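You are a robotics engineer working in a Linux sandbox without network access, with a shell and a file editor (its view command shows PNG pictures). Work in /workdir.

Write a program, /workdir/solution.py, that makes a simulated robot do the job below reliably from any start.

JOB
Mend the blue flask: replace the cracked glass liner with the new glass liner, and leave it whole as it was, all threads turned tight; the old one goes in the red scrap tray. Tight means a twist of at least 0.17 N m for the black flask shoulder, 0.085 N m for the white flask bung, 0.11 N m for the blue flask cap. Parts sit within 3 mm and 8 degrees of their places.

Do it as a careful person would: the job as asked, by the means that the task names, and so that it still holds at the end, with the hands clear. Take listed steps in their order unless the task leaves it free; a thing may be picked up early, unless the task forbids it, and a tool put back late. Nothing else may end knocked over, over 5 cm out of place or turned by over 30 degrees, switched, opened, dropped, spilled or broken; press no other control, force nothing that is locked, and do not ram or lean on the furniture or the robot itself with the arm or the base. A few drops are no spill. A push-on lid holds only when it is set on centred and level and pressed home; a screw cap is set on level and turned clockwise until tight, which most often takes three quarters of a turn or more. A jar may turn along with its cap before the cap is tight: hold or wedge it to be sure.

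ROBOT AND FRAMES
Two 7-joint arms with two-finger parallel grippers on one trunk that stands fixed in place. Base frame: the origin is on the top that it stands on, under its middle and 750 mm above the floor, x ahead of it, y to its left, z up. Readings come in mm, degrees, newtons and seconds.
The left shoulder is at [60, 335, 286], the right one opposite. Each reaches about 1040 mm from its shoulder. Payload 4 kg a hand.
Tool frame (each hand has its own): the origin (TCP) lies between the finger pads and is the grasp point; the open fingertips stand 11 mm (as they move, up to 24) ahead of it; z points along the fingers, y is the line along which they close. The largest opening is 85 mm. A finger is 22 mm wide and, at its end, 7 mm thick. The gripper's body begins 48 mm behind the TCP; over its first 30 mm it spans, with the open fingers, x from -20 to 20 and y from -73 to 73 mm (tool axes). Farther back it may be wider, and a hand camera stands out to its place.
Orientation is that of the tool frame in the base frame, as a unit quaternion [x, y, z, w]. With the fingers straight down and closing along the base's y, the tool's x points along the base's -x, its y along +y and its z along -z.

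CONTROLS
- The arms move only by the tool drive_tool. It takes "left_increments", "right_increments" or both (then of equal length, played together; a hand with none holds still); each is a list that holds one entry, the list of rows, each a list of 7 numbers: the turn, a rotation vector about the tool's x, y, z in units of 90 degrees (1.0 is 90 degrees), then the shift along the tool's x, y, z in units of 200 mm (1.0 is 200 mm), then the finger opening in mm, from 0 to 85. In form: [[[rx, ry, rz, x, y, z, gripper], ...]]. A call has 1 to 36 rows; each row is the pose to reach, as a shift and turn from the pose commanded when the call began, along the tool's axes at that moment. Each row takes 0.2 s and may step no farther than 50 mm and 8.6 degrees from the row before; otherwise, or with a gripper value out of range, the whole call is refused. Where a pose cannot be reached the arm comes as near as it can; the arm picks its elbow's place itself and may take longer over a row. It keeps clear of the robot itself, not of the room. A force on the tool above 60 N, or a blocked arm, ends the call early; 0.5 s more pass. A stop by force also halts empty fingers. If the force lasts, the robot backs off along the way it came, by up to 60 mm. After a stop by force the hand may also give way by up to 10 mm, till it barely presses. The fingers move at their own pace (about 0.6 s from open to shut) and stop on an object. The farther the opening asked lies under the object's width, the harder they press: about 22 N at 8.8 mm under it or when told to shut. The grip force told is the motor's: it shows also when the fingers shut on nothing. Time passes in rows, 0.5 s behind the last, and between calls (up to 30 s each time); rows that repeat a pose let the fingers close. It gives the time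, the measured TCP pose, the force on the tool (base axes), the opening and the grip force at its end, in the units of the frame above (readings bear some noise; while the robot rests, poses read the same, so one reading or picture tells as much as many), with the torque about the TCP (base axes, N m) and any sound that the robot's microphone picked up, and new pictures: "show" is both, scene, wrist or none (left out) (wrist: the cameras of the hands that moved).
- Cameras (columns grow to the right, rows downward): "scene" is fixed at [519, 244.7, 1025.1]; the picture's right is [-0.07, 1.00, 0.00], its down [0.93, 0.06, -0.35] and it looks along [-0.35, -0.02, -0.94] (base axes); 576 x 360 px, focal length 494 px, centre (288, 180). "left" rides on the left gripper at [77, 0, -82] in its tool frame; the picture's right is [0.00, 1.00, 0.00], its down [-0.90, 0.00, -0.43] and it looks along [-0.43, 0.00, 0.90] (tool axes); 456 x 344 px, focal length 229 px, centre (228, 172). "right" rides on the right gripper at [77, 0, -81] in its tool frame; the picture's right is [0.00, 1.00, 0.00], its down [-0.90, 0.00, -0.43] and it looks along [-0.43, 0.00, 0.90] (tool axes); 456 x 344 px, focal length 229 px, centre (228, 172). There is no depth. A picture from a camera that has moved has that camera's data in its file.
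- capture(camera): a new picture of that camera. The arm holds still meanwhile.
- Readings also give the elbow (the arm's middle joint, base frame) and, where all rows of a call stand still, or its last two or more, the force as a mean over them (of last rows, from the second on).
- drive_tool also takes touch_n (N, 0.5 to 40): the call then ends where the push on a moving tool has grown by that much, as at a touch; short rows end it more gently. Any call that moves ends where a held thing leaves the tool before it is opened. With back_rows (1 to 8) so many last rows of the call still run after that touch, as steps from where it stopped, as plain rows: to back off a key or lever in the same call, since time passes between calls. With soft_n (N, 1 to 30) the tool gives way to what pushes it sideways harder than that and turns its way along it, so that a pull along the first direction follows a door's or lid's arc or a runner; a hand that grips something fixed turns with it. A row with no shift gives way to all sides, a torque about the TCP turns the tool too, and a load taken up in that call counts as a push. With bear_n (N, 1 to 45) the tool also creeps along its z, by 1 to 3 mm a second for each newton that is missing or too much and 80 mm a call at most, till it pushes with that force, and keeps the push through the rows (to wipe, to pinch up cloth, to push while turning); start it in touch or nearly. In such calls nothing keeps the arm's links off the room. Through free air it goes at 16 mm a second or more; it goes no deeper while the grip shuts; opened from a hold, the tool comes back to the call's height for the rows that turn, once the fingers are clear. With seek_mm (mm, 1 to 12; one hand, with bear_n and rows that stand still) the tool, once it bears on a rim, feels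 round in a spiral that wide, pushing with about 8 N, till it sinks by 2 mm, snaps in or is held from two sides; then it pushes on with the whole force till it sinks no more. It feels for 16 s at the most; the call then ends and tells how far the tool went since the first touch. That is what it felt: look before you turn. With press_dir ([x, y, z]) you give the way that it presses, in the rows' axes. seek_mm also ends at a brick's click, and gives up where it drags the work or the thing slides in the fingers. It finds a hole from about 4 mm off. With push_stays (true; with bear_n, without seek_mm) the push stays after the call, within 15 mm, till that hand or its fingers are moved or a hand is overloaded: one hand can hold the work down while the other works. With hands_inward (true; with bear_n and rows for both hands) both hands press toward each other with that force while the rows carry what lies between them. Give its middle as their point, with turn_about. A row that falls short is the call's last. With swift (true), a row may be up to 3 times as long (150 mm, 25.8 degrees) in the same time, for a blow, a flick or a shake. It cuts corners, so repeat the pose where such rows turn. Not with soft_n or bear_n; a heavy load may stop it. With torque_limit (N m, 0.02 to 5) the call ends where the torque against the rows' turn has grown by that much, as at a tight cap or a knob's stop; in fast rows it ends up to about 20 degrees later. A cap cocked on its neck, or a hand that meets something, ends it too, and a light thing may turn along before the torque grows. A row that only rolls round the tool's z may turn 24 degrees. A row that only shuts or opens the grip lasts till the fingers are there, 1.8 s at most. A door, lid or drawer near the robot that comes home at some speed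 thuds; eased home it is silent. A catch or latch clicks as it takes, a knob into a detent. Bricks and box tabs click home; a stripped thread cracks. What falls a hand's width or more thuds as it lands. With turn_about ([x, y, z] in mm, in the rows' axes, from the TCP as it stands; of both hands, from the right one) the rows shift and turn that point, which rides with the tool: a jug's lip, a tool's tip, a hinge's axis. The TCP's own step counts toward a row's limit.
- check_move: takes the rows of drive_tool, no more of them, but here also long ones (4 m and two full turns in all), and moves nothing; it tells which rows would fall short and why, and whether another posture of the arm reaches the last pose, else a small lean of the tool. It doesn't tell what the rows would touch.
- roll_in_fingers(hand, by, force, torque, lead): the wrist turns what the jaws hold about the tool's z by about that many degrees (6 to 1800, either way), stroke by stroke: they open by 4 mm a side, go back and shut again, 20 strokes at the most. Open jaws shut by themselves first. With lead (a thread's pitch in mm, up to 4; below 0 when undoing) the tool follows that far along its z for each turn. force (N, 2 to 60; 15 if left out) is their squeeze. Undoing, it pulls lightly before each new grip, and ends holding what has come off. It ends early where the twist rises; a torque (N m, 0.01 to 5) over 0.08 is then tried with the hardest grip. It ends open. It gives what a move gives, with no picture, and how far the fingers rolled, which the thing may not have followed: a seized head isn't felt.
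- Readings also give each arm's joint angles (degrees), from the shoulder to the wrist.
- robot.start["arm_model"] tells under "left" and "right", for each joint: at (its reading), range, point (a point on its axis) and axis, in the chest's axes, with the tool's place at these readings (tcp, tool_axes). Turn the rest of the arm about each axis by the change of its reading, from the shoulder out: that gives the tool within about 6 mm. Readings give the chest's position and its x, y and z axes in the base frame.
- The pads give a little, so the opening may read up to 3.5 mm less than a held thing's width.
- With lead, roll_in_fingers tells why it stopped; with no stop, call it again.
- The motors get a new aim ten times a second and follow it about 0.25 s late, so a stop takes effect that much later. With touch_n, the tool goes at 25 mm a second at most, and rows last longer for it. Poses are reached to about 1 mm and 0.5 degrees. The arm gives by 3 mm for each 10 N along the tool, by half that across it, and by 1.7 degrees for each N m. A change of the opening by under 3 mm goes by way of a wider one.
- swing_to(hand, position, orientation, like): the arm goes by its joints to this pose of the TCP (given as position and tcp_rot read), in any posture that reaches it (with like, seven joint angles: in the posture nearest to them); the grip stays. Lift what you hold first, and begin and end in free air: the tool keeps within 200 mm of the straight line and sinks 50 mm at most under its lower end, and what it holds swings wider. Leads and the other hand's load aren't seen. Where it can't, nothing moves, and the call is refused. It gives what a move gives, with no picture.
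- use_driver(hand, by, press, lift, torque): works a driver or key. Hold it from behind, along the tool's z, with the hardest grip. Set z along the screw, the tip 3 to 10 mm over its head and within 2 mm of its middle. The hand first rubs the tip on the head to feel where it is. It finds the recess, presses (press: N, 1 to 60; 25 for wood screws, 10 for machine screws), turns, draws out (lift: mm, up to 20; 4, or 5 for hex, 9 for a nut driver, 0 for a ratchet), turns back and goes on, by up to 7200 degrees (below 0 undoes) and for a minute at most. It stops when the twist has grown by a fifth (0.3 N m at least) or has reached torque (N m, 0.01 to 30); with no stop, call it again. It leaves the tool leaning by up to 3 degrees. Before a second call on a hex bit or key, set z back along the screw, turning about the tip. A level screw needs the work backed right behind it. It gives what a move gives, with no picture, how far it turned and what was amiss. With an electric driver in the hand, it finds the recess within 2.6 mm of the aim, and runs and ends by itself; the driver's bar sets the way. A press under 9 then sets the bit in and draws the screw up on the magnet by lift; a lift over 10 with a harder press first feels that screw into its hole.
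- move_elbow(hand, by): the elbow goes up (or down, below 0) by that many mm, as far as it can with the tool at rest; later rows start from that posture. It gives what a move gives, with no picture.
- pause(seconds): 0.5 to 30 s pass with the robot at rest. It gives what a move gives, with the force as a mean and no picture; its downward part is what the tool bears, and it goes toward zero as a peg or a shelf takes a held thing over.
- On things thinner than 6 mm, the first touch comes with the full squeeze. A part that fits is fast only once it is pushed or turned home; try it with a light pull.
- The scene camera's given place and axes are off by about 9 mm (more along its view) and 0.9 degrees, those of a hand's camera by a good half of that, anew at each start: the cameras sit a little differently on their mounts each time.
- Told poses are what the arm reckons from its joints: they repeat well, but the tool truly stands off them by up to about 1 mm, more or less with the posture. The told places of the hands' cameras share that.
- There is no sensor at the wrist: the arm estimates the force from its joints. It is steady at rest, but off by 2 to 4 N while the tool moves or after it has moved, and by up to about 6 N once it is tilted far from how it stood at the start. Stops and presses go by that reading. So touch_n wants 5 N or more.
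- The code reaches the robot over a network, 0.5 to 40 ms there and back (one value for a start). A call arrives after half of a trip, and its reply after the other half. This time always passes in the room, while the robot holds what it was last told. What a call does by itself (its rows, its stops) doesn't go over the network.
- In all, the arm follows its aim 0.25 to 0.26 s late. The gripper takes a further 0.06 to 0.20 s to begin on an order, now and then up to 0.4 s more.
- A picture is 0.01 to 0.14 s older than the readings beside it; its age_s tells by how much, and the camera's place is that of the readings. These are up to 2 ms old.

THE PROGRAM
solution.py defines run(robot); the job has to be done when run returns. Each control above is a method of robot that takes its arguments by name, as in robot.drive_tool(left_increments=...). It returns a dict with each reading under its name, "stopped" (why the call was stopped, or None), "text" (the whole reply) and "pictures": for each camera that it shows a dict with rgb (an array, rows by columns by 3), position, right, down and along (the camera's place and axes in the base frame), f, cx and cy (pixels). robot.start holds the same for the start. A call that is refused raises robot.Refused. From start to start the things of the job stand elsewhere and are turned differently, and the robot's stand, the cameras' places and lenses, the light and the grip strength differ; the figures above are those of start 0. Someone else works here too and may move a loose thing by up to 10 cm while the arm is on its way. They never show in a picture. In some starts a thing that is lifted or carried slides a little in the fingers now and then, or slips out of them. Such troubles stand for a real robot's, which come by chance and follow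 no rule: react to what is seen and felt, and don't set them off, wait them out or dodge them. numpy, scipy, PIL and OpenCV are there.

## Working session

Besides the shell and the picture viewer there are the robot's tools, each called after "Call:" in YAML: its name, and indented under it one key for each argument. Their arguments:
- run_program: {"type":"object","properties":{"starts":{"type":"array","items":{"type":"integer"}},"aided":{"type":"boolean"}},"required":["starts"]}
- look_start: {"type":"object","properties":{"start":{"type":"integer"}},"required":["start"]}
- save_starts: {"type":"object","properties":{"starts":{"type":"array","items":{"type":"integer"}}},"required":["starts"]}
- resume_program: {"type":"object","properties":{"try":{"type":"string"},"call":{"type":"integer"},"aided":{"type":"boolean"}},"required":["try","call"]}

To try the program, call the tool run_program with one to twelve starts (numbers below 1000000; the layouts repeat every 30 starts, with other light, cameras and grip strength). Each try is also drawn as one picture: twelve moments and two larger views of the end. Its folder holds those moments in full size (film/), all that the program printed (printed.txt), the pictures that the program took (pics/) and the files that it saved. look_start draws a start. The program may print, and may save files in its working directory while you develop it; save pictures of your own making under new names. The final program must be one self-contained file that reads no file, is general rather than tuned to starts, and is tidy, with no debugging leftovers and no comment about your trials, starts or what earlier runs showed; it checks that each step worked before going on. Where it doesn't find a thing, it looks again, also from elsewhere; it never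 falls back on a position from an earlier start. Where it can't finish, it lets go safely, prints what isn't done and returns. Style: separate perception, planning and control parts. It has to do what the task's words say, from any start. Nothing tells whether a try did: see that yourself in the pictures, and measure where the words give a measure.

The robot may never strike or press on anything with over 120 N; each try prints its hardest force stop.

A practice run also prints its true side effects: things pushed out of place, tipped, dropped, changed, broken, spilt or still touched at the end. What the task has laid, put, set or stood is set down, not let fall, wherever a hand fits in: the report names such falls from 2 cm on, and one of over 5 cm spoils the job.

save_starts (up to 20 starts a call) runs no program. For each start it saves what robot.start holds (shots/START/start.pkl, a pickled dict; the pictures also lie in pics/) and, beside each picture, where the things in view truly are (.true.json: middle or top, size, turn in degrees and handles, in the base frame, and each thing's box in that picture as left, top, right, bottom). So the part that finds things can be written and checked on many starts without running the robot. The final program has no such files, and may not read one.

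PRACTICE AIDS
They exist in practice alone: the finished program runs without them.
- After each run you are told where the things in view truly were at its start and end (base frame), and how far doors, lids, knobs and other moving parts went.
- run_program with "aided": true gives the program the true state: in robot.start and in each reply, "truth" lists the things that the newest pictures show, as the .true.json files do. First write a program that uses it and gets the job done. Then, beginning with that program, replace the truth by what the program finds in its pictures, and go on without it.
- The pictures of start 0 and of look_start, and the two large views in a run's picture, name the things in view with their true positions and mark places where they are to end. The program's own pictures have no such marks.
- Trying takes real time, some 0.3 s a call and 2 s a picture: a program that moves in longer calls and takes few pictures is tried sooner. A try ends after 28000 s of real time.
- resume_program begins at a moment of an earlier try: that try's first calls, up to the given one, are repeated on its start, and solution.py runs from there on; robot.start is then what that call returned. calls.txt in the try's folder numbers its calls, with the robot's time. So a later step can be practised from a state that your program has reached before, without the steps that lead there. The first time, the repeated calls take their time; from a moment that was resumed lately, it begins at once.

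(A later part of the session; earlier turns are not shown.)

```bash
cd /workdir && grep RESULT runs/057_start13/printed.txt
```

```text
RESULT [173.4 -50.4 181.8] new:[174,-50,91]t0 shoulder:[175,-49,156]t0 case:[174,-50,69]t0 orange:[174,-50,163]t0 yellow:[174,-49,152]t0
RESULT new:[174,-50,91]t0 shoulder:[175,-49,156]t0 case:[174,-50,69]t0 orange:[174,-50,164]t0 yellow:[174,-49,152]t0
RESULT open new:[175,-50,91]t0 shoulder:[175,-49,156]t4 case:[174,-50,69]t0 orange:[176,-49,164]t0 yellow:[174,-49,152]t0
RESULT shut new:[175,-50,91]t0 shoulder:[175,-49,156]t3 case:[174,-50,69]t0 orange:[175,-49,164]t0 yellow:[174,-49,152]t0
RESULT 177.1
RESULT new:[175,-50,91]t1 shoulder:[175,-49,151]t1 case:[175,-50,69]t1 orange:[175,-48,164]t1 yellow:[175,-49,153]t1
RESULT up new:[174,-50,214]t1 shoulder:[175,-48,274]t1 case:[174,-49,192]t1 orange:[175,-48,286]t1 yellow:[175,-48,275]t1
```

```bash
cd /workdir && wc -l src/*.py && cat src/a_base.py src/b_perception.py
```

```text
  142 src/a_base.py
  394 src/b_perception.py
  303 src/c_planning.py
  238 src/d_control.py
  123 src/e_search.py
  480 src/f_job.py
 1680 total
"""Mend the vacuum flask: swap its cracked glass liner for the new one.

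The shoulder is unscrewed together with the bung and the cap that sit tight on
it, the three rings are laid aside, the liners are exchanged, and everything
goes back in reverse order.  Lengths are in mm, angles in degrees.
"""
import math
from collections import namedtuple
from contextlib import suppress

import cv2
import numpy as np
from scipy import ndimage, optimize
from scipy.spatial import cKDTree
from scipy.spatial.transform import Rotation

# ----------------------------------------------------------------------------
# The parts
# ----------------------------------------------------------------------------

# An upright round part: its colour, its radius and that of its bore, the
# heights of its foot and top, its taper and the bevel of its top edge.
Drum = namedtuple("Drum", "colour radius bore foot top taper bevel", defaults=(0.0, 0.0))

# The room that something takes up on the bench.
Post = namedtuple("Post", "xy radius top")

# The parts as they sit in the whole flask, which stands in its holder.
CAP = Drum("blue", 30.0, 0.0, 147.0, 195.0, 1.5, 2.5)
SHOULDER = Drum("black", 32.0, 0.0, 120.0, 147.0)
CASE = Drum("blue", 30.0, 27.5, 40.0, 130.0)
LIP_SEAL = Drum("orange", 20.0, 13.0, 158.0, 169.0)
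CENTRING_RING = Drum("yellow", 20.0, 17.0, 148.0, 158.0)
BUFFER_RING = Drum("green", 20.0, 17.0, 139.0, 148.0)

LINER_RADIUS, LINER_BODY, LINER_HEIGHT, LINER_SEAT = 26.5, 127.0, 150.0, 16.0
NECK_RADIUS, MOUTH_RADIUS = 16.2, 12.4
NECK_TOP = LINER_SEAT + LINER_HEIGHT
TRAY_RIM, TRAY_FLOOR = 35.0, 4.0

# What the hand carries as one piece: the part by which it is seen, the height of
# its foot in the flask, its radius, how far that foot hangs under the TCP, the
# range of the fingers' width on it, and the openings that let it go and hold it.
Load = namedtuple("Load", "name drum seat radius hang widths opening hold", defaults=(56.0, 0.0))
TOP = Load("the flask's top", CAP, SHOULDER.foot, 33.0, 52.0, (56.0, 63.0), 80.0)
SEALS = Load("the pair of upper rings", LIP_SEAL, CENTRING_RING.foot, 20.0, 24.0, (36.0, 42.0))
# The buffer ring is soft.  Gripped across it squashes flat; held from inside it stays round.
BUFFER = Load("the buffer ring", BUFFER_RING, BUFFER_RING.foot, 28.0, 25.5, (5.0, 27.0))
BUFFER_BY_BORE = BUFFER._replace(radius=20.0, hang=29.0, widths=(12.0, 18.0), opening=3.0, hold=15.5)
BUFFER_BY_WALL = BUFFER._replace(radius=37.0, hang=26.5, widths=(2.5, 10.0), opening=30.0)
OLD_LINER = Load("the cracked liner", None, LINER_SEAT, LINER_RADIUS, 151.0, (30.0, 36.0))
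NEW_LINER = OLD_LINER._replace(name="the new liner")
FLASK, TRAY = "the flask", "the scrap tray"


def lowered(drum, by):
    """The same part, standing so much lower."""
    return drum._replace(foot=drum.foot - by, top=drum.top - by)


def height_of(load):
    return load.drum.top - load.seat if load.drum else LINER_HEIGHT


def span_of(load):
    """An opening at which the fingers flank a load and leave it in view."""
    return max(load.opening, 56.0)


def flask_posts(xy, top):
    """The holder's plate and collar, and what stands in it up to a height."""
    return [Post(xy, 72.0, 12.0), Post(xy, 42.0, CASE.foot), Post(xy, SHOULDER.radius, top)]


def posts_of(load, xy):
    """The room that a load takes up where it is set down."""
    if load.drum:
        return [Post(xy, load.radius, height_of(load))]
    return [Post(xy, LINER_RADIUS, LINER_BODY + TRAY_FLOOR), Post(xy, NECK_RADIUS, LINER_HEIGHT + TRAY_FLOOR)]


class Failure(Exception):
    """A step could not be done."""


class Lost(Failure):
    """A load is not where a hand had it or looked for it."""

    def __init__(self, hand, load, how):
        super().__init__(f"{load.name} {how}")
        self.hand, self.load = hand, load


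# ----------------------------------------------------------------------------
# Geometry
# ----------------------------------------------------------------------------

UP = np.array([0.0, 0.0, 1.0])

# A place of the TCP.  The hand camera looks toward `yaw`; `lean` tips the
# fingers that way, about the line along which they close.
Pose = namedtuple("Pose", "point yaw lean", defaults=(0.0,))

# How a ring rests: the place of its middle, its tilt and the heading of its low side.
Perch = namedtuple("Perch", "middle tilt toward")


def at(xy, z):
    return np.array([xy[0], xy[1], z], float)


def heading(angle):
    return np.array([math.cos(math.radians(angle)), math.sin(math.radians(angle))])


def rotated(vector, angle):
    return vector[0] * heading(angle) + vector[1] * heading(angle + 90.0)


def bearing(vector):
    return math.degrees(math.atan2(vector[1], vector[0]))


def wrapped(angle):
    return (angle + 180.0) % 360.0 - 180.0


def distance(a, b):
    return float(np.linalg.norm(np.asarray(a, float) - np.asarray(b, float)))


def attitude(yaw, lean=0.0):
    """The tool's axes (as columns) for fingers that point down."""
    turn = Rotation.from_euler("ZY", [yaw, -lean], degrees=True).as_matrix()
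    return turn @ np.diag([-1.0, 1.0, -1.0])


def turn_between(a, b):
    """The rotation vector from axes a to axes b, in the axes a."""
    return Rotation.from_matrix(a.T @ b).as_rotvec(degrees=True)


# ----------------------------------------------------------------------------
# Perception
# ----------------------------------------------------------------------------

# Hue, its tolerance and the least saturation of the coloured parts.
PAINTS = {"red": (2.0, 9.0, 0.40), "orange": (21.0, 10.0, 0.42), "yellow": (45.0, 12.0, 0.42),
          "green": (130.0, 35.0, 0.25), "blue": (213.0, 28.0, 0.32)}
# How far a hand camera may sit off its told place: shifts, then turns.
MOUNT_PLAY = np.array([3.5, 3.5, 9.0, 0.4, 0.4, 0.4])


class Lens:
    """How a hand camera truly sits: a shift and a turn in its own axes."""

    def __init__(self):
        self.error = np.zeros(6)


class View:
    """A picture and the camera that took it."""

    def __init__(self, picture, lens=None):
        self.rgb = balanced(np.asarray(picture["rgb"], np.float32))
        self.lens = lens or Lens()
        self.told_place = np.array(picture["position"], float)
        self.told_axes = Rotation.from_matrix(np.array(
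            [picture["right"], picture["down"], picture["along"]], float).T).as_matrix()
        self.focal = picture["f"]
        self.centre = np.array([picture["cx"], picture["cy"]]) - 0.5
        self.shades = {}

    def camera(self, error=None):
        error = self.lens.error if error is None else error
        turn = Rotation.from_rotvec(error[3:], degrees=True).as_matrix()
        return self.told_place + self.told_axes @ error[:3], self.told_axes @ turn

    def project(self, points, error=None):
        place, axes = self.camera(error)
        local = (np.asarray(points, float) - place) @ axes
        depth = np.where(local[..., 2:] > 1.0, local[..., 2:], np.nan)
        return self.centre + self.focal * local[..., :2] / depth

    def sample(self, image, points):
        """The image's values where the points show in it; NaN outside the picture."""
        return picked(image, self.project(points))

    def shade(self, colour):
        """For each pixel, from 0 to 1, how well it has a colour."""
        if colour not in self.shades:
            self.shades[colour] = shade_of(self.rgb, colour).astype(np.float32)
        return self.shades[colour]


def picked(image, pixels):
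    columns, rows = np.nan_to_num(pixels, nan=-9.0).reshape(-1, 2).T
    return ndimage.map_coordinates(image, [rows, columns], order=1, cval=np.nan).reshape(pixels.shape[:-1])


def ramp(values, low, high):
    return np.clip((values - low) / (high - low), 0.0, 1.0)


def balanced(rgb):
    """The picture without its colour cast, going by its greyish pixels."""
    most, least = rgb.max(-1), rgb.min(-1)
    grey = rgb[(most > 50.0) & (most < 215.0) & (least > 0.68 * most)]
    if len(grey) < 500:
        return rgb
    return (rgb / np.median(grey / grey.mean(1, keepdims=True), 0)).clip(0, 255).astype(np.float32)


def shade_of(rgb, colour):
    hue, _, value = np.moveaxis(cv2.cvtColor(rgb, cv2.COLOR_RGB2HSV), -1, 0)
    saturation = np.ptp(rgb, axis=-1) / (value + 10.0)
    if colour == "black":
        return ramp(value, 75.0, 45.0) * ramp(saturation, 0.4, 0.25)
    middle, tolerance, least = PAINTS[colour]
    return (ramp(np.abs(wrapped(hue - middle)), 1.3 * tolerance, 0.8 * tolerance)
            * ramp(saturation, least - 0.08, least + 0.08))


def grid(centre, reach, step):
    """Places on the bench around a centre, as an array of rows by columns by 2."""
    offsets = [step * np.arange(-(r // step), r // step + 1) for r in np.broadcast_to(reach, 2)]
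    return np.stack(np.meshgrid(*offsets, indexing="ij"), -1) + np.asarray(centre, float)[:2]


def raised(places, z):
    return np.concatenate([places, np.full(places.shape[:-1] + (1,), float(z))], -1)


def peak(places, scores):
    best = np.unravel_index(np.argmax(scores), scores.shape)
    return places[best], float(scores[best])


def coloured(view, colour, places, radius, heights, angles=(-50, -25, 0, 25, 50)):
    """The share of a colour on arcs round each place; angles count from the camera's side."""
    toward = view.camera()[0][:2] - places
    toward = toward / (np.linalg.norm(toward, axis=-1, keepdims=True) + 1e-9)
    aside = np.stack([-toward[..., 1], toward[..., 0]], -1)
    shown = [view.sample(view.shade(colour), raised(
        places + radius * (toward * heading(a)[0] + aside * heading(a)[1]), z))
        for z in heights for a in angles]
    return np.nan_to_num(shown).mean(0)


def drum_likeness(view, drum, places):
    """How much the picture shows a part at each place: its colour, and none around it."""
    all_round = range(0, 360, 30)
    face = (drum.radius + drum.bore) / 2 if drum.bore else drum.radius - 7.0
    top = coloured(view, drum.colour, places, face, [drum.top], all_round)
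    side = coloured(view, drum.colour, places, drum.radius, [(drum.foot + 3 * drum.top) / 4])
    around = coloured(view, drum.colour, places, 1.3 * drum.radius, [drum.top], range(90, 271, 30))
    return (0.7 * top + 0.3 * side) * (1.0 - around)


def flask_likeness(view, places):
    """How much the picture shows a blue cap, black band and blue case at each place."""
    band = coloured(view, "black", places, SHOULDER.radius, (128, 139), (-50, 0, 50))
    case = coloured(view, "blue", places, CASE.radius, (55, 80, 100), (-50, 0, 50))
    return drum_likeness(view, CAP, places) * (0.3 + 0.35 * band + 0.35 * case)


def spot_flask(views):
    """The rough place of the whole flask, or None."""
    places = grid((200.0, 50.0), (250.0, 850.0), 6.0)
    place, likeness = peak(places, sum(flask_likeness(view, places) for view in views))
    return place if likeness > 0.2 else None


def outline(view, drum, xy, count=80):
    """A part's silhouette: points relative to its axis, and outward normals in the picture."""
    circle = np.array([heading(angle) for angle in np.arange(0.0, 360.0, 4.0)])
    points = np.vstack([raised(circle * radius, z) for radius, z in (
        (drum.radius, drum.foot), (drum.radius - drum.taper, drum.top - drum.bevel),
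        (drum.radius - drum.taper - drum.bevel, drum.top))])
    pixels = view.project(points + at(xy, 0.0))
    if np.isnan(pixels).any():
        return np.zeros((0, 3)), np.zeros((0, 2))
    hull = cv2.convexHull(pixels.astype(np.float32), returnPoints=False)[:, 0]
    hull = np.append(hull, hull[0])
    sides = np.diff(pixels[hull], axis=0)
    marks = np.concatenate([[0.0], np.cumsum(np.linalg.norm(sides, axis=1))])
    stops = np.linspace(0.0, marks[-1], count, endpoint=False)
    along = sides[np.searchsorted(marks, stops, side="right") - 1]
    return (np.stack([np.interp(stops, marks, column) for column in points[hull].T], 1),
            np.stack([along[:, 1], -along[:, 0]], 1) / np.linalg.norm(along, axis=1, keepdims=True))


def edges(view, drum, xy, reach):
    """Where a part's colour ends near its expected outline: (points, normals, pixels)."""
    points, normals = outline(view, drum, xy)
    steps = np.arange(-reach - 3.0, reach + 3.1, 0.5)
    expected = view.project(points + at(xy, 0.0))
    track = expected[:, None] + steps[:, None] * normals[:, None]
    rgb = np.stack([picked(view.rgb[..., channel], track) for channel in range(3)], -1)
    shade = picked(view.shade(drum.colour), track)
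    slope = np.linalg.norm(np.gradient(rgb, axis=1), axis=-1)[:, 6:-6]
    inside, outside = shade[:, 2:-10], np.maximum(shade[:, 9:-3], shade[:, 12:])
    ending = np.nan_to_num(inside - outside) > 0.6
    rows = np.arange(len(points))
    best = np.argmax(np.nan_to_num(slope) * ending, axis=1).clip(1, slope.shape[1] - 2)
    before, middle, after = (slope[rows, best + k] for k in (-1, 0, 1))
    found = ending[rows, best] & (middle > before) & (middle >= after) & (middle > 4.0)
    between = (after - before)[found] / (4 * middle - 2 * before - 2 * after)[found]
    shift = steps[6:-6][best[found]] + 0.5 * between
    return points[found], normals[found], expected[found] + shift[:, None] * normals[found]


def fit_outline(views, drum, xy, calibrate=False):
    """(xy, the share of the outline that fits).  It can correct the views' lens as well."""
    lens, share = views[0].lens, 0.0
    for reach in (14.0, 8.0, 4.0, 3.0) if calibrate else (7.0, 3.0, 3.0):
        found = [edges(view, drum, xy, reach) for view in views]
        if sum(len(points) for points, _, _ in found) < 12:
            return xy, 0.0

        def misses(values):
            error = values[2:] if calibrate else None
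            return np.concatenate([
                ((view.project(points + at(values, 0.0), error) - pixels) * normals).sum(1)
                for view, (points, normals, pixels) in zip(views, found)])

        def cost(values):
            robust = np.log1p((misses(values) / (0.2 * reach)) ** 2) ** 0.5 * np.sign(misses(values))
            return np.append(robust, values[2:] / MOUNT_PLAY if calibrate else [])

        values = optimize.least_squares(cost, np.append(xy, lens.error if calibrate else [])).x
        xy, share = values[:2], np.sum(np.abs(misses(values)) < 1.2) / (80.0 * len(views))
        if calibrate:
            lens.error = values[2:]
    return xy, float(share)


def locate(views, drum, around, reach):
    """The exact place of a coloured part near a place, or None."""
    places = grid(around, reach, 1.5 if drum.bore else 4.0)
    xy, likeness = peak(places, sum(drum_likeness(view, drum, places) for view in views))
    if likeness < 0.4:
        return None
    xy, share = fit_outline(views, drum, xy)
    return xy if share > 0.3 else None


def mouth_likeness(view, places, top):
    """How much the picture shows a liner's mouth, a light ring round a hole, at each place."""
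    step = places[1, 0, 0] - places[0, 0, 0]
    light = view.sample(np.log(view.rgb.mean(-1) + 25.0), raised(places, top))
    slopes = np.nan_to_num([ndimage.gaussian_filter(light, 0.7 / step, order=order) / step
                            for order in ((1, 0), (0, 1))])
    x, y = (slopes / np.hypot(np.hypot(*slopes), 0.05)).astype(np.float32)
    offsets = grid((0.0, 0.0), NECK_RADIUS + 3.0, step)
    radius = np.linalg.norm(offsets, axis=-1)
    u, v = np.moveaxis(offsets, -1, 0) / np.maximum(radius, step)

    def on_circle(size, *terms):
        weights = np.exp(-0.5 * ((radius - size) / 0.6) ** 2)
        return sum(cv2.filter2D(field, -1, (kernel * weights / weights.sum()).astype(np.float32),
                                borderType=cv2.BORDER_CONSTANT) for field, kernel in terms)

    def edge_on(size):
        return on_circle(size, (x * x - y * y, u * u - v * v), (x * y, 4 * u * v))

    brighter = on_circle(MOUTH_RADIUS, (x, u), (y, v))
    return (edge_on(MOUTH_RADIUS) + edge_on(NECK_RADIUS) + brighter) / 3.0


def spot_liner(views, around, reach, elsewhere, clutter):
    """The rough place of a liner that stands on the open bench, clear of some posts, or None."""
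    places = grid(around, reach, 1.0)
    votes = ndimage.uniform_filter(sum(
        ndimage.maximum_filter(ramp(mouth_likeness(view, places, LINER_HEIGHT), 0.3, 0.6), 5)
        for view in views), 3)
    for post in elsewhere:
        votes[np.linalg.norm(places - post.xy, axis=-1) < post.radius + LINER_RADIUS - 5.0] = 0.0
    for _ in range(8):
        place, count = peak(places, votes)
        if count < 1.3:
            break
        near = clutter[np.linalg.norm(clutter[:, :2] - place, axis=1) < 60.0]
        if np.sum((2.0 * near[:, 2]) ** 2 * (near[:, 3] > 60.0)) < 0.5 * math.pi * 60.0 ** 2:
            return place
        votes[np.linalg.norm(places - place, axis=-1) < 20.0] = 0.0
    return None


def locate_mouth(view, top, around, reach):
    """The exact place of a liner's mouth at a height, or None."""
    places = grid(around, reach + 25.0, 0.25)
    near = np.linalg.norm(places - around, axis=-1) <= reach
    place, likeness = peak(places, mouth_likeness(view, places, top) * near)
    return place if likeness > 0.4 else None


def sight_mouth(views, top, around):
    """The place of a liner's mouth, or None, from views that err alike along their lines of sight."""
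    sightings = [(view, locate_mouth(view, top, around, 14.0)) for view in views]
    sightings = [(view, place) for view, place in sightings if place is not None]
    if len(sightings) < 2:
        return None
    rows = [np.column_stack([np.eye(2), heading(bearing(place - view.camera()[0][:2]))])
            for view, place in sightings]
    places = [place for _, place in sightings]
    return np.linalg.lstsq(np.vstack(rows + [[0.0, 0.0, 0.15]]), np.append(places, 0.0), rcond=None)[0][:2]


def locate_load(view, load, around, reach):
    """The exact place of a load that stands on the bench, or None."""
    if load.drum:
        return locate([view], lowered(load.drum, load.seat), around, reach)
    return locate_mouth(view, LINER_HEIGHT, around, reach)


def ring_shows(view, ring, axis, play=0.0):
    """Whether the near side of a ring shows at its height, about an axis."""
    places = grid(axis, play, 1.0)
    angles = (-30, -15, 0, 15, 30)
    return max(coloured(view, ring.colour, places, ring.radius, (ring.foot + 3.0, ring.top - 3.0), angles).max(),
               coloured(view, ring.colour, places, (ring.radius + ring.bore) / 2, [ring.top], angles).max()) > 0.6


def perches(ring, axis):
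    """The ways in which a loose ring can rest on the neck: level, or cocked on the rim."""
    half = (ring.top - ring.foot) / 2
    for z in np.arange(ring.foot + half, NECK_TOP + half + 1.0, 4.5):
        yield Perch(at(axis, z), 0.0, 0.0)
    for tilt in np.arange(20.0, 61.0, 5.0):
        aside = NECK_RADIUS + heading(tilt) @ (-ring.bore, half)
        for toward in np.arange(0.0, 360.0, 15.0):
            yield Perch(at(axis + aside * heading(toward), NECK_TOP - np.interp(tilt, (35, 55), (2.5, 5.5))),
                        tilt, toward)


def perch_likeness(views, ring, axis, perch):
    """The share of a perched ring that has its colour, of what the neck does not hide."""
    circle = np.array([heading(angle) for angle in range(0, 360, 10)]) * (ring.radius + ring.bore) / 2
    turn = Rotation.from_euler("ZY", [perch.toward, perch.tilt], degrees=True)
    points = perch.middle + turn.apply(np.vstack([raised(circle, z) for z in (-3.0, 3.0)]))
    shown = []
    for view in views:
        rays = view.camera()[0] - points
        parts = np.linspace(0.0, 1.0, 6)[:, None] * np.maximum(NECK_TOP - points[:, 2], 0.0) / rays[:, 2]
        passing = np.linalg.norm((points + parts[..., None] * rays)[..., :2] - axis, axis=-1).min(0)
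        shown += list(view.sample(view.shade(ring.colour), points[
            (passing > NECK_RADIUS) | (points[:, 2] > NECK_TOP)]))
    return np.nan_to_num(shown).mean()


def find_perch(views, ring, axis):
    """How a ring rests on the neck, or None if it is not there."""
    likeness, perch = max(((perch_likeness(views, ring, axis, perch), perch) for perch in perches(ring, axis)),
                          key=lambda option: option[0])
    print("DBG perch", round(likeness, 2), perch)
    return perch if likeness > 0.35 else None


def is_seated(perch):
    return perch.middle[2] < BUFFER_RING.top + 2.0


def tray_floor(views, around, reach):
    """(places, depth): how far each place lies inside the red tray, in mm."""
    places = grid(around, reach, 3.0)
    depth = np.zeros(places.shape[:2])
    for view in views:
        red = cv2.morphologyEx(np.uint8(view.shade("red") > 0.5), cv2.MORPH_OPEN, np.ones((5, 5)))
        outlines = cv2.findContours(red, cv2.RETR_EXTERNAL, cv2.CHAIN_APPROX_SIMPLE)[0]
        if not outlines:
            continue
        largest = max(map(cv2.contourArea, outlines))
        pieces = [piece for piece in outlines if cv2.contourArea(piece) >= 0.2 * largest]
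        whole = cv2.fillConvexPoly(np.zeros(red.shape, np.float32), cv2.convexHull(np.vstack(pieces)), 1.0)
        inside = np.all([view.sample(whole, raised(places, z)) > 0.5 for z in (0.0, TRAY_RIM)], 0)
        if red.sum() > 0.4 * whole.sum():
            depth = np.maximum(depth, 3.0 * ndimage.distance_transform_edt(np.pad(inside, 1))[1:-1, 1:-1])
    return places, depth


def spot_tray(views, around, reach):
    """The place where a liner stands farthest from the tray's walls, or None."""
    places, depth = tray_floor(views, around, reach)
    if depth.max() < LINER_RADIUS + 15.0:
        return None
    return places[depth >= depth.max() - 4.0].mean(0)


def in_tray(view, xy):
    """Whether a liner stands clear of the tray's walls at a place."""
    _, depth = tray_floor([view], xy, 90.0)
    return depth[len(depth) // 2, len(depth) // 2] > LINER_RADIUS + 8.0


def robot_mask(view, capsules):
    """The pixels that the camera's own fingers or other parts of the robot may cover."""
    mask = np.zeros(view.rgb.shape[:2], np.uint8)
    mask[int(0.62 * len(mask)):] = 1
    place, axes = view.camera()
    for begin, end, radius in capsules:
        for point in np.linspace(begin, end, 20):
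            depth = (point - place) @ axes[:, 2]
            if depth > 30.0:
                size = 1.15 * radius * view.focal * distance(point, place) ** 0.5 / depth ** 1.5
                cv2.circle(mask, view.project(point).astype(int).tolist(), int(size), 1, -1)
    return mask > 0


def bare_bench(view, capsules):
    """For each pixel, whether it shows the plain grey bench."""
    smooth = cv2.GaussianBlur(view.rgb, (0, 0), 1.2)
    light = smooth.mean(-1)
    plain = ((np.ptp(smooth, axis=-1) < 0.10 * light + 3.0) & (light > 45.0)
             & (ndimage.morphological_gradient(light, 5) < 0.12 * light + 2.0)
             & ~robot_mask(view, capsules))
    usual = np.median(light[plain]) if plain.any() else 0.0
    return (plain & (light > 0.55 * usual) & (light < 1.45 * usual)).astype(np.float32)


def clutter_of(views, capsules):
    """What stands on the bench or was not seen, as rows of x, y, radius and height.

    A point is empty where the bench or the tray shows through it in two pictures.
    """
    step, levels = 12.0, np.arange(0.0, 300.0, 12.0)
    places = grid((230.0, 0.0), (330.0, 1050.0), step)
    clear = np.zeros(levels.shape + places.shape[:2])
    for view in views:
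        bench = bare_bench(view, capsules)
        low = np.maximum(bench, view.shade("red"))
        clear += [view.sample(low if z > TRAY_RIM else bench, raised(places, z)) > 0.5 for z in levels]
    clear[-1] = 2
    heights = levels[np.argmax(clear >= 2, 0)]
    return np.column_stack([places[heights > 0], np.full(np.sum(heights > 0), step / 2),
                            heights[heights > 0]])
```

```bash
cd /workdir && cat src/c_planning.py src/d_control.py
```

```text
# ----------------------------------------------------------------------------
# Planning
# ----------------------------------------------------------------------------

UPPER_ARM, FOREARM, WRIST_TO_TCP = 420.8, 314.4, 309.5
FOLDED, STRETCHED = 252.0, 728.0        # shoulder to wrist
WRIST_BEND = 112.0
# The wrist's roll runs out where the hand camera is toward the arm's own foot,
# so a yaw is counted from the bearing of the arm and kept within this range.
ROLL_RANGE = (-310.0, -50.0)
SAFE_GAP = 6.0
SHUT, WIDE = 0.0, 85.0
# Heights of the TCP: over the flask, with a liner in the hand, and over everything.
CRUISE, HOIST, ALOFT = 235.0, 330.0, 420.0

MAST = [((0, 0, 0), (0, 0, 80), 48), ((-80, 0, 105), (50, 0, 105), 30),
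        ((-10, 0, 110), (-165, 0, 730), 24)]
MAST_RING = Post(np.array([-45.0, 0.0]), 60.0, 0.0)     # looks much like a liner's mouth

# An upright line on which a hand works, and the things that it may come near there.
Stand = namedtuple("Stand", "xy heights opening ignore", defaults=((),))


def height_to_carry(load):
    """The height of the TCP at which a load passes over the open flask."""
    return min(HOIST, max(CRUISE, 200.0 + load.hang)) if load else CRUISE


def hand_spheres(point, axes, opening, load=None):
    """The hand and what hangs from it, as (centres, radii)."""
    fingers = [(0, side * y, z, radius) for side in (-1, 1) for y, z, radius in (
        (opening / 2 + 2, 8, 11), (opening / 2 + 10, -18, 16), (opening / 4 + 36, -58, 24))]
    body = [(0, 0, -100, 44), (-22, 0, -115, 34), (0, 0, -150, 42), (0, 0, -200, 42),
            (0, 0, -255, 48), (0, 0, -310, 52)]
    cameras = [(82, 0, -100, 25), (58, 28, -163, 24), (58, -28, -163, 24)]
    spheres = np.array(fingers + body + cameras, float)
    centres, radii = point + spheres[:, :3] @ axes.T, spheres[:, 3]
    drops = np.arange(load.hang - load.radius, 0.0, -25.0) if load else np.zeros(0)
    return (np.vstack([centres, point - drops[:, None] * UP]),
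            np.append(radii, [load.radius for _ in drops]))


def gap_to_capsules(centres, radii, capsules):
    a, b, thick = (np.array(column, float) for column in zip(*capsules))
    line, offset = b - a, centres[:, None] - a
    part = np.clip((offset * line).sum(-1) / np.maximum((line * line).sum(-1), 1e-9), 0, 1)
    gaps = np.linalg.norm(offset - part[..., None] * line, axis=-1) - thick - radii[:, None]
    return float(gaps.min())


def gap_to_posts(centres, radii, posts):
    """posts: rows of x, y, radius and height of things that stand on the bench."""
    if not len(posts):
        return math.inf
    aside = np.linalg.norm(centres[:, None, :2] - posts[:, :2], axis=-1) - posts[:, 2]
    above = centres[:, None, 2] - posts[:, 3]
    gaps = np.where(aside > 0, np.hypot(aside, np.maximum(above, 0)), np.maximum(aside, above))
    return float((gaps - radii[:, None]).min())


def longest_run(values, passes):
    """The longest unbroken run of values that pass a test."""
    runs, count = ndimage.label([passes(value) for value in values])
    return values[runs == 1 + np.argmax(np.bincount(runs)[1:])] if count else values[:0]


class Arm:
    """What one arm can reach, with its elbow held high."""

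    def __init__(self, side, start):
        model = start["arm_model"][side]
        self.outward = 1.0 if side == "left" else -1.0
        self.foot = (np.array(model["point"][0]) + start["chest position"])[:2]
        self.shoulder = at(self.foot, model["point"][1][2] + start["chest position"][2])

    def bearing(self, xy):
        return bearing(np.asarray(xy)[:2] - self.foot)

    def yaws(self, xy, step=10.0):
        """The yaws that the wrist allows over a place."""
        return self.bearing(xy) + np.arange(ROLL_RANGE[0], ROLL_RANGE[1] + 1, step)

    def rest(self):
        """A pose high up and out of the other arm's way."""
        direction = 45.0 * self.outward
        return Pose(at(self.foot + 280.0 * heading(direction), 450.0), direction - 180.0)

    def elbow(self, wrist):
        line = wrist - self.shoulder
        span = np.clip(np.linalg.norm(line), FOLDED - 40, STRETCHED)
        along = line / np.linalg.norm(line)
        across = UP - along * along[2]
        across /= max(np.linalg.norm(across), 1e-6)
        ahead = (UPPER_ARM ** 2 - FOREARM ** 2 + span ** 2) / (2 * span)
        return self.shoulder + along * ahead + across * math.sqrt(UPPER_ARM ** 2 - ahead ** 2)

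    def slack(self, point, axes):
        """How far a pose lies inside the arm's reach; below 0 it is outside."""
        wrist = point - WRIST_TO_TCP * axes[:, 2]
        span = distance(wrist, self.shoulder)
        forearm = wrist - self.elbow(wrist)
        bend = math.degrees(math.acos(np.clip(forearm @ axes[:, 2] / np.linalg.norm(forearm), -1, 1)))
        return min(span - FOLDED, STRETCHED - span, 3.0 * (WRIST_BEND - bend))

    def eased(self, pose):
        """(point, axes) of a pose, tipped toward or away from the arm just enough to be in reach."""
        axes = attitude(pose.yaw, pose.lean)
        hinge = at(heading(self.bearing(pose.point) + 90.0), 0.0)
        for angle in sorted(np.arange(-30.0, 30.1, 0.5), key=abs):
            tipped = Rotation.from_rotvec(angle * hinge, degrees=True).as_matrix() @ axes
            if self.slack(pose.point, tipped) >= 0:
                return pose.point, tipped
        return pose.point, axes

    def links(self, pose):
        """Upper arm, forearm and hand as capsules."""
        wrist = at(pose.point, pose.point[2] + WRIST_TO_TCP)
        elbow = self.elbow(wrist)
        return [(self.shoulder, elbow, 46.0), (elbow, wrist, 50.0), (wrist, pose.point, 90.0)]


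class Planner:
    """Chooses arms, grips, places and paths among the things that are known to be there."""

    def __init__(self, start):
        self.arms = {side: Arm(side, start) for side in ("left", "right")}
        self.resting = {side: arm.links(arm.rest()) for side, arm in self.arms.items()}
        self.fixtures = MAST + [(at(arm.foot, 0.0), arm.shoulder, 50.0) for arm in self.arms.values()]
        self.things = {}
        self.clutter = np.zeros((0, 4))

    def place_of(self, name):
        return self.things[name][0].xy

    def posts(self, ignore=()):
        return [post for name, group in self.things.items() if name not in ignore for post in group]

    def sides_by_distance(self, xy):
        return sorted(self.arms, key=lambda side: distance(self.arms[side].foot, xy))

    def take_clutter(self, clutter):
        """Keep the clutter that is none of the known things."""
        for post in self.posts() + [Post(np.array(foot[:2]), size + 20.0, 0.0) for foot, _, size in self.fixtures]:
            clutter = clutter[np.linalg.norm(clutter[:, :2] - post.xy, axis=1) > post.radius + 10.0]
        self.clutter = clutter

    def mark_taken(self, name):
        """Something else stands on the place that was kept for a load."""
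        self.things[f"something at {self.place_of(name)}"] = [Post(self.place_of(name), 50.0, 60.0)]
        del self.things[name]

    def gap(self, side, point, axes, opening, ignore=(), load=None):
        """The least gap from the hand to the robot and the known things, the other arm at rest."""
        centres, radii = hand_spheres(point, axes, opening, load)
        robot = self.fixtures + self.resting["right" if side == "left" else "left"]
        posts = np.reshape([(*post.xy, post.radius, post.top) for post in self.posts(ignore)], (-1, 4))
        return min(gap_to_capsules(centres, radii, robot), gap_to_posts(centres, radii, posts))

    def room(self, point, axes, opening, load=None):
        """The least gap from the hand to the clutter."""
        near = np.abs(self.clutter[:, :2] - point[:2]).max(1) < 170.0
        return gap_to_posts(*hand_spheres(point, axes, opening, load), self.clutter[near])

    def grade(self, side, stand, yaw, lean=0.0):
        """The lesser of slack and spare gap at a stand; below 0 it cannot be worked."""
        axes = attitude(yaw, lean)
        return min(min(self.arms[side].slack(at(stand.xy, z), axes),
                       self.gap(side, at(stand.xy, z), axes, stand.opening, stand.ignore) - SAFE_GAP)
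                   for z in stand.heights)

    def best_yaw(self, side, stand, lean=0.0):
        """(grade, room, yaw) for the yaw that leaves the hand most space at a stand."""
        arm, lowest = self.arms[side], at(stand.xy, min(stand.heights))
        options = [(self.grade(side, stand, yaw, lean),
                    self.room(lowest, attitude(yaw, lean), stand.opening), yaw)
                   for yaw in arm.yaws(stand.xy)]
        return max(options, key=lambda option: (
            option[0] >= 0, 2.0 * min(option[0], 30.0) + min(option[1], 30.0)
            - 0.05 * abs(option[2] - arm.bearing(stand.xy) + 180.0)))

    def yaw_at(self, side, stand, lean=0.0):
        grade, _, yaw = self.best_yaw(side, stand, lean)
        if grade < -SAFE_GAP:
            raise Failure(f"the {side} hand has no room to work at {np.round(stand.xy)}")
        return yaw

    def yaw_like(self, side, stand, wanted):
        """The workable yaw at which the fingers close most nearly as they do at a wanted one."""
        lowest = at(stand.xy, min(stand.heights))
        yaws = [yaw for yaw in self.arms[side].yaws(stand.xy, 5.0) if self.grade(side, stand, yaw) >= 0]
        roomy = [yaw for yaw in yaws if self.room(lowest, attitude(yaw), stand.opening) >= 0]
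        usual = self.yaw_at(side, stand)
        return min(roomy or yaws or [usual],
                   key=lambda yaw: abs(wrapped(2.0 * (yaw - wanted))) + 0.05 * abs(yaw - usual))

    def stroke(self, side, stand, widest=120.0):
        """(low, high): the yaws between which a hand turns a thread, or None."""
        arm = self.arms[side]
        yaws = longest_run(arm.yaws(stand.xy, 5.0), lambda yaw: self.grade(side, stand, yaw) >= 0)[1:-1]
        if len(yaws) < 7:
            return None
        half = min(yaws[-1] - yaws[0], widest) / 2
        middle = np.clip(arm.bearing(stand.xy) - 180.0, yaws[0] + half, yaws[-1] - half)
        return middle - half, middle + half

    def turner(self, stand):
        """The side that turns a thread most easily."""
        def ease(side):
            stroke = self.stroke(side, stand)
            if stroke is None:
                return -math.inf
            slack = self.arms[side].slack(at(stand.xy, min(stand.heights)), attitude(stroke[0]))
            return stroke[1] - stroke[0] + 2.0 * min(slack, 50.0)

        side = max(self.sides_by_distance(stand.xy), key=ease)
        if ease(side) == -math.inf:
            raise Failure("no hand can turn the flask's top")
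        return side

    def carrier(self, sides, load, *stands):
        """(side, lean) for a hand that works at all the stands with one lean."""
        options = [(min(30.0, *(self.best_yaw(side, stand, lean)[0] for stand in stands)), side, lean)
                   for side in sides for lean in ((0.0,) if load.drum else (0.0, 8.0, 16.0, 24.0))]
        grade, side, lean = max(options, key=lambda option: (option[0] >= 0, option[0] - 1.3 * option[2]))
        if grade < -SAFE_GAP:
            raise Failure(f"no hand can carry {load.name} from where it is")
        return side, lean

    def parking(self, side, load, near):
        """A free place on the bench where a hand can set a load down, or None."""
        arm = self.arms[side]
        places = grid(near, 560.0, 14.0).reshape(-1, 2)
        spans = np.linalg.norm(places - arm.foot, axis=1)
        places = places[(spans > 275.0) & (spans < 660.0) & (places[:, 0] > arm.foot[0])]
        free = cKDTree(self.clutter[:, :2]).query(places)[0]
        cost = np.linalg.norm(places - near, axis=1) - 2.0 * np.minimum(free, 100.0)
        for post in self.posts():
            apart = np.linalg.norm(places - post.xy, axis=1)
            free = np.minimum(free, apart - max(post.radius, 45.0))
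        if NEW_LINER.name in self.things:
            cost -= 1.5 * np.minimum(np.linalg.norm(places - self.place_of(NEW_LINER.name), axis=1), 220.0)
        for xy in places[free > 55.0][np.argsort(cost[free > 55.0])][:60]:
            grade, room, _ = self.best_yaw(side, Stand(xy, (load.hang, 120.0), load.opening))
            if grade >= 10.0 and room >= 10.0:
                return xy
        return None

    def viewpoints(self, side, xy, z):
        """Three poses from which a hand sees a place from different sides, or none."""
        arm = self.arms[side]

        def free(pose):
            point, axes = arm.eased(pose)
            return (arm.slack(point, axes) >= 0 and axes[2, 2] < -0.95
                    and self.gap(side, point, axes, WIDE) >= SAFE_GAP)

        for ahead in (0.0, 30.0, 60.0, 90.0):
            point = at(xy + (ahead, 0.0), z)
            yaws = longest_run(arm.yaws(point), lambda yaw: free(Pose(point, yaw)))
            if len(yaws) >= 8:
                return [Pose(point, yaw) for yaw in np.linspace(yaws[0], yaws[-1], 3)]
        return []

    def lookouts(self, side, xy):
        """High poses that overlook an arm's part of the bench, the nearest to a place first."""
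        arm = self.arms[side]
        poses = [Pose(at(arm.foot + radius * heading(direction), ALOFT), direction - 180.0 + roll)
                 for direction in range(-70, 71, 35) for radius, roll in ((260.0, 0.0), (340.0, 70.0))]
        return sorted((pose for pose in poses
                       if self.grade(side, Stand(pose.point[:2], (ALOFT,), WIDE), pose.yaw) >= 0),
                      key=lambda pose: distance(pose.point[:2], xy))

    def path(self, side, begin, end, height, opening, ignore=(), load=None):
        """Poses that rise to a height, cross over and sink again."""
        arm = self.arms[side]
        keep_off = min(230.0, *(distance(pose.point[:2], arm.foot) for pose in (begin, end)))
        rolls = [pose.yaw - arm.bearing(pose.point) for pose in (begin, end)]

        def on_the_way(part, turning, level, bulge):
            first, last = (at(pose.point, max(level, pose.point[2])) for pose in (begin, end))
            point = first + part * (last - first) + (bulge * math.sin(math.pi * part), 0.0, 0.0)
            stretch = max(1.0, keep_off / distance(point[:2], arm.foot))
            point = at(arm.foot + (point[:2] - arm.foot) * stretch, point[2])
            return Pose(point, arm.bearing(point) + np.interp(part, turning, rolls),
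                        np.interp(part, turning, (begin.lean, end.lean)))

        def crowding(poses):
            spots = [arm.eased(pose) for pose in poses]
            return sum(3.0 * max(0.0, 20.0 - self.gap(side, *spot, opening, ignore, load))
                       + max(0.0, -self.room(*spot, opening, load)) for spot in spots)

        best = None
        for level, bulge in ((height, 0.0), (height, 50.0), (height, 110.0), (max(height, HOIST), 0.0)):
            for turning in ((0.0, 1.0), (0.0, 0.1), (0.9, 1.0), (0.4, 0.6)):
                parts = np.union1d(np.linspace(0.0, 1.0, 11), np.linspace(*turning, 9))
                poses = [on_the_way(part, turning, level, bulge) for part in parts]
                cost = crowding(poses) / len(poses)
                if cost == 0.0:
                    return poses + [end]
                cost += 0.02 * (bulge + level - height) + 0.5 * (turning != (0.0, 1.0))
                if best is None or cost < best[0]:
                    best = cost, poses
        return best[1] + [end]
# ----------------------------------------------------------------------------
# Control
# ----------------------------------------------------------------------------

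MAX_CALLS = 1500
MAX_ROWS, ROW_SHIFT, ROW_TURN = 36, 40.0, 8.0


class Link:
    """The calls to the robot and its latest readings."""

    def __init__(self, robot):
        self.robot = robot
        self.readings = dict(robot.start)
        self.calls_left = MAX_CALLS

    def call(self, name, **arguments):
        self.calls_left -= 1
        if self.calls_left < 0:
            raise Failure("the job takes far too long")
        try:
            reply = getattr(self.robot, name)(**arguments)
        except self.robot.Refused as refusal:
            raise Failure(f"the robot refused {name}: {refusal}") from None
        self.readings.update(reply)
        return reply

    def look(self, camera, lens=None):
        return View(self.call("capture", camera=camera)["pictures"][camera], lens)


class Hand:
    """Moves one hand.  `pose` is where it is meant to be; rows count from `aim`."""

    def __init__(self, link, planner, side):
        self.link, self.planner, self.side = link, planner, side
        self.arm = planner.arms[side]
        self.lens = Lens()
        self.opening, self.load, self.at_rest = WIDE, None, False
        self.offset = np.zeros(2)       # from the TCP to the axis of the load, at yaw 0
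        self.aim, self.pose = (self.point, self.axes), Pose(self.point, self.yaw)

    def reading(self, name):
        return self.link.readings[f"{self.side}_{name}"]

    @property
    def point(self):
        return np.array(self.reading("position"), float)

    @property
    def axes(self):
        return Rotation.from_quat(self.reading("tcp_rot")).as_matrix()

    @property
    def yaw(self):
        """The measured yaw, counted as the wrist has wound it."""
        wound = self.arm.bearing(self.point) - self.arm.outward * self.reading("joint angles")[6] - 180.0
        return wound + wrapped(bearing(self.axes[:, 1]) - 90.0 - wound)

    def take_reading(self):
        """Go on from where the hand is measured to be."""
        self.aim, self.pose = (self.point, self.axes), Pose(self.point, self.yaw, self.pose.lean)

    def over(self, xy, z):
        """The pose that brings the load's axis, or else the TCP, over a place."""
        return self.pose._replace(point=at(xy - rotated(self.offset, self.pose.yaw), z))

    def holds(self, load):
        return load.widths[0] <= self.reading("grip_width") <= load.widths[1]

    def check_load(self):
        if self.load and not self.holds(self.load):
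            lost, self.load = self.load, None
            raise Lost(self, lost, "slipped out of the fingers")

    def look(self):
        return self.link.look(self.side, self.lens)

    def look_from(self, pose):
        self.travel(pose, min(pose.point[2], HOIST))
        return self.look()

    # -- rows

    def play(self, rows, **options):
        """Run rows of a turn (degrees) and a shift (mm); gives the reason if they were cut short."""
        self.at_rest = False
        rows = [[*map(float, np.divide(turn, 90.0)), *map(float, np.divide(shift, 200.0)), self.opening]
                for turn, shift in rows]
        stopped = self.link.call("drive_tool", **{f"{self.side}_increments": [rows]}, **options)["stopped"]
        if stopped:
            self.take_reading()
        return stopped

    def stay(self, rows=1, **options):
        return self.play([(np.zeros(3), np.zeros(3))] * rows, **options)

    def move(self, poses, step=ROW_SHIFT, **options):
        """Run through poses on straight lines; gives the reason if that was cut short."""
        spots = stepped(self.aim, [self.arm.eased(pose) for pose in poses], step)
        while spots:
            point, axes = self.aim
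            rows = [(turn_between(axes, to), axes.T @ (place - point)) for place, to in spots]
            count = next((k for k, row in enumerate(rows) if np.linalg.norm(row[0]) > 170.0), len(rows))
            count = min(count, MAX_ROWS)
            stopped = self.play(rows[:count], **options)
            if stopped:
                return stopped
            self.aim, spots = spots[count - 1], spots[count:]
        self.pose = poses[-1]
        return None

    # -- moves in free air

    def follow(self, route, tolerance=1.0, step=ROW_SHIFT):
        """Follow the poses that route() gives, and make sure that the last one is reached."""
        for _ in range(4):
            poses = route()
            stopped = self.move(poses + poses[-1:], step)
            self.check_load()
            if not stopped:
                return self.settle(tolerance)
            if "left the tool" not in stopped:
                break
        raise Failure(f"the {self.side} arm is held up on its way: {stopped}")

    def settle(self, tolerance):
        """Make up for the miss of the last move; for only a part of it where it is small."""
        point, axes = self.aim
        for _ in range(5):
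            shift, turn = self.point - point, turn_between(axes, self.axes)
            if np.linalg.norm(shift * (1.0, 1.0, 0.6)) <= tolerance and np.linalg.norm(turn) <= tolerance + 0.3:
                return
            part = 0.6 if np.linalg.norm(shift) < 1.5 else 1.0
            self.aim = point + part * shift, axes @ Rotation.from_rotvec(part * turn, degrees=True).as_matrix()
            self.move([self.pose] * 2)
        if distance(self.point, point) > tolerance + 3.0:
            self.take_reading()
            raise Failure(f"the {self.side} hand does not get to {point.round()}")

    def go(self, pose, tolerance=1.0, step=ROW_SHIFT):
        self.follow(lambda: [pose], tolerance, step)

    def rise(self, z, step=ROW_SHIFT):
        self.go(self.pose._replace(point=at(self.pose.point, z)), 2.5, step)

    def travel(self, pose, height, ignore=(), tolerance=2.5):
        """Go to a pose by way of a safe height, and arrive with the elbow up."""
        opening = max(self.opening, self.reading("grip_width"))
        self.follow(lambda: self.planner.path(self.side, self.pose, pose, height, opening, ignore, self.load),
                    tolerance)
        sag = self.arm.elbow(self.point - WRIST_TO_TCP * self.axes[:, 2])[2] - self.reading("elbow")[2]
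        if sag > 40.0:
            self.link.call("move_elbow", hand=self.side, by=float(sag))
            self.settle(tolerance)

    def rest(self):
        """Fold the arm out of the way."""
        if not self.at_rest:
            self.travel(self.arm.rest(), 380.0, tolerance=5.0)
            self.at_rest = True

    # -- moves in touch

    def lower(self, z, step, expected=None, touch=7.0):
        """Sink to a height; gives the height at which something was met, or None.

        A touch away from the expected height counts once it is felt a second time.
        """
        def above(height):
            return line._replace(point=at(line.point, height))

        line, met = self.pose, expected
        for _ in range(6):
            stopped = self.move([above(z)], step, touch_n=touch)
            self.check_load()
            if not stopped:
                return None
            self.pose = above(self.point[2])
            if "left the tool" in stopped:
                continue
            if met is not None and abs(self.point[2] - met) < 2.0:
                break
            met = self.point[2]
            self.move([above(met + 4.0)], 4.0)
            step = min(step, 2.0)
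        return self.pose.point[2]

    def grip(self, opening):
        self.opening, self.load, self.offset = float(opening), None, np.zeros(2)
        if self.stay():
            self.stay()

    def take(self, load, xy=None):
        """Set the fingers on a load that stands at a place; tells whether they hold it."""
        self.grip(load.hold)
        if self.holds(load):
            ahead = 0.0 if xy is None or load.hold else (xy - self.point[:2]) @ heading(self.pose.yaw)
            self.load, self.offset = load, np.array([ahead, 0.0])
        return self.load is not None

    def twist(self, by, push, step=12.0, **options):
        """Turn anticlockwise about the upright tool while it pushes; gives the reason of a stop."""
        turns = np.linspace(0.0, -by, math.ceil(abs(by) / step) + 1)[1:] if by else np.zeros(7)
        stopped = self.play([((0.0, 0.0, turn), np.zeros(3)) for turn in turns], bear_n=push, **options)
        self.take_reading()
        return stopped

    def bear(self, push):
        self.twist(0.0, push)

    def let_go(self, opening):
        """Ease off a push, then open the fingers."""
        if self.reading("wrist_force")[2] > 12.0:
            self.bear(3.0)
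        self.grip(opening)

    def roll(self, yaw):
        """Raise the open hand a little and turn it about the upright tool."""
        by = yaw - self.pose.yaw
        turns = np.linspace(0.0, -by, math.ceil(abs(by) / 20.0) + 1)
        self.play([((0.0, 0.0, turn), (0.0, 0.0, -8.0)) for turn in turns])
        self.take_reading()


def stepped(origin, spots, step):
    """(point, axes) along straight lines through spots, no two farther apart than a row."""
    rows = []
    for point, axes in spots:
        turn = turn_between(origin[1], axes)
        count = max(1, math.ceil(distance(point, origin[0]) / step), math.ceil(np.linalg.norm(turn) / ROW_TURN))
        rows += [(origin[0] + part * (point - origin[0]),
                  origin[1] @ Rotation.from_rotvec(part * turn, degrees=True).as_matrix())
                 for part in np.arange(1, count + 1) / count]
        origin = point, axes
    return rows
```

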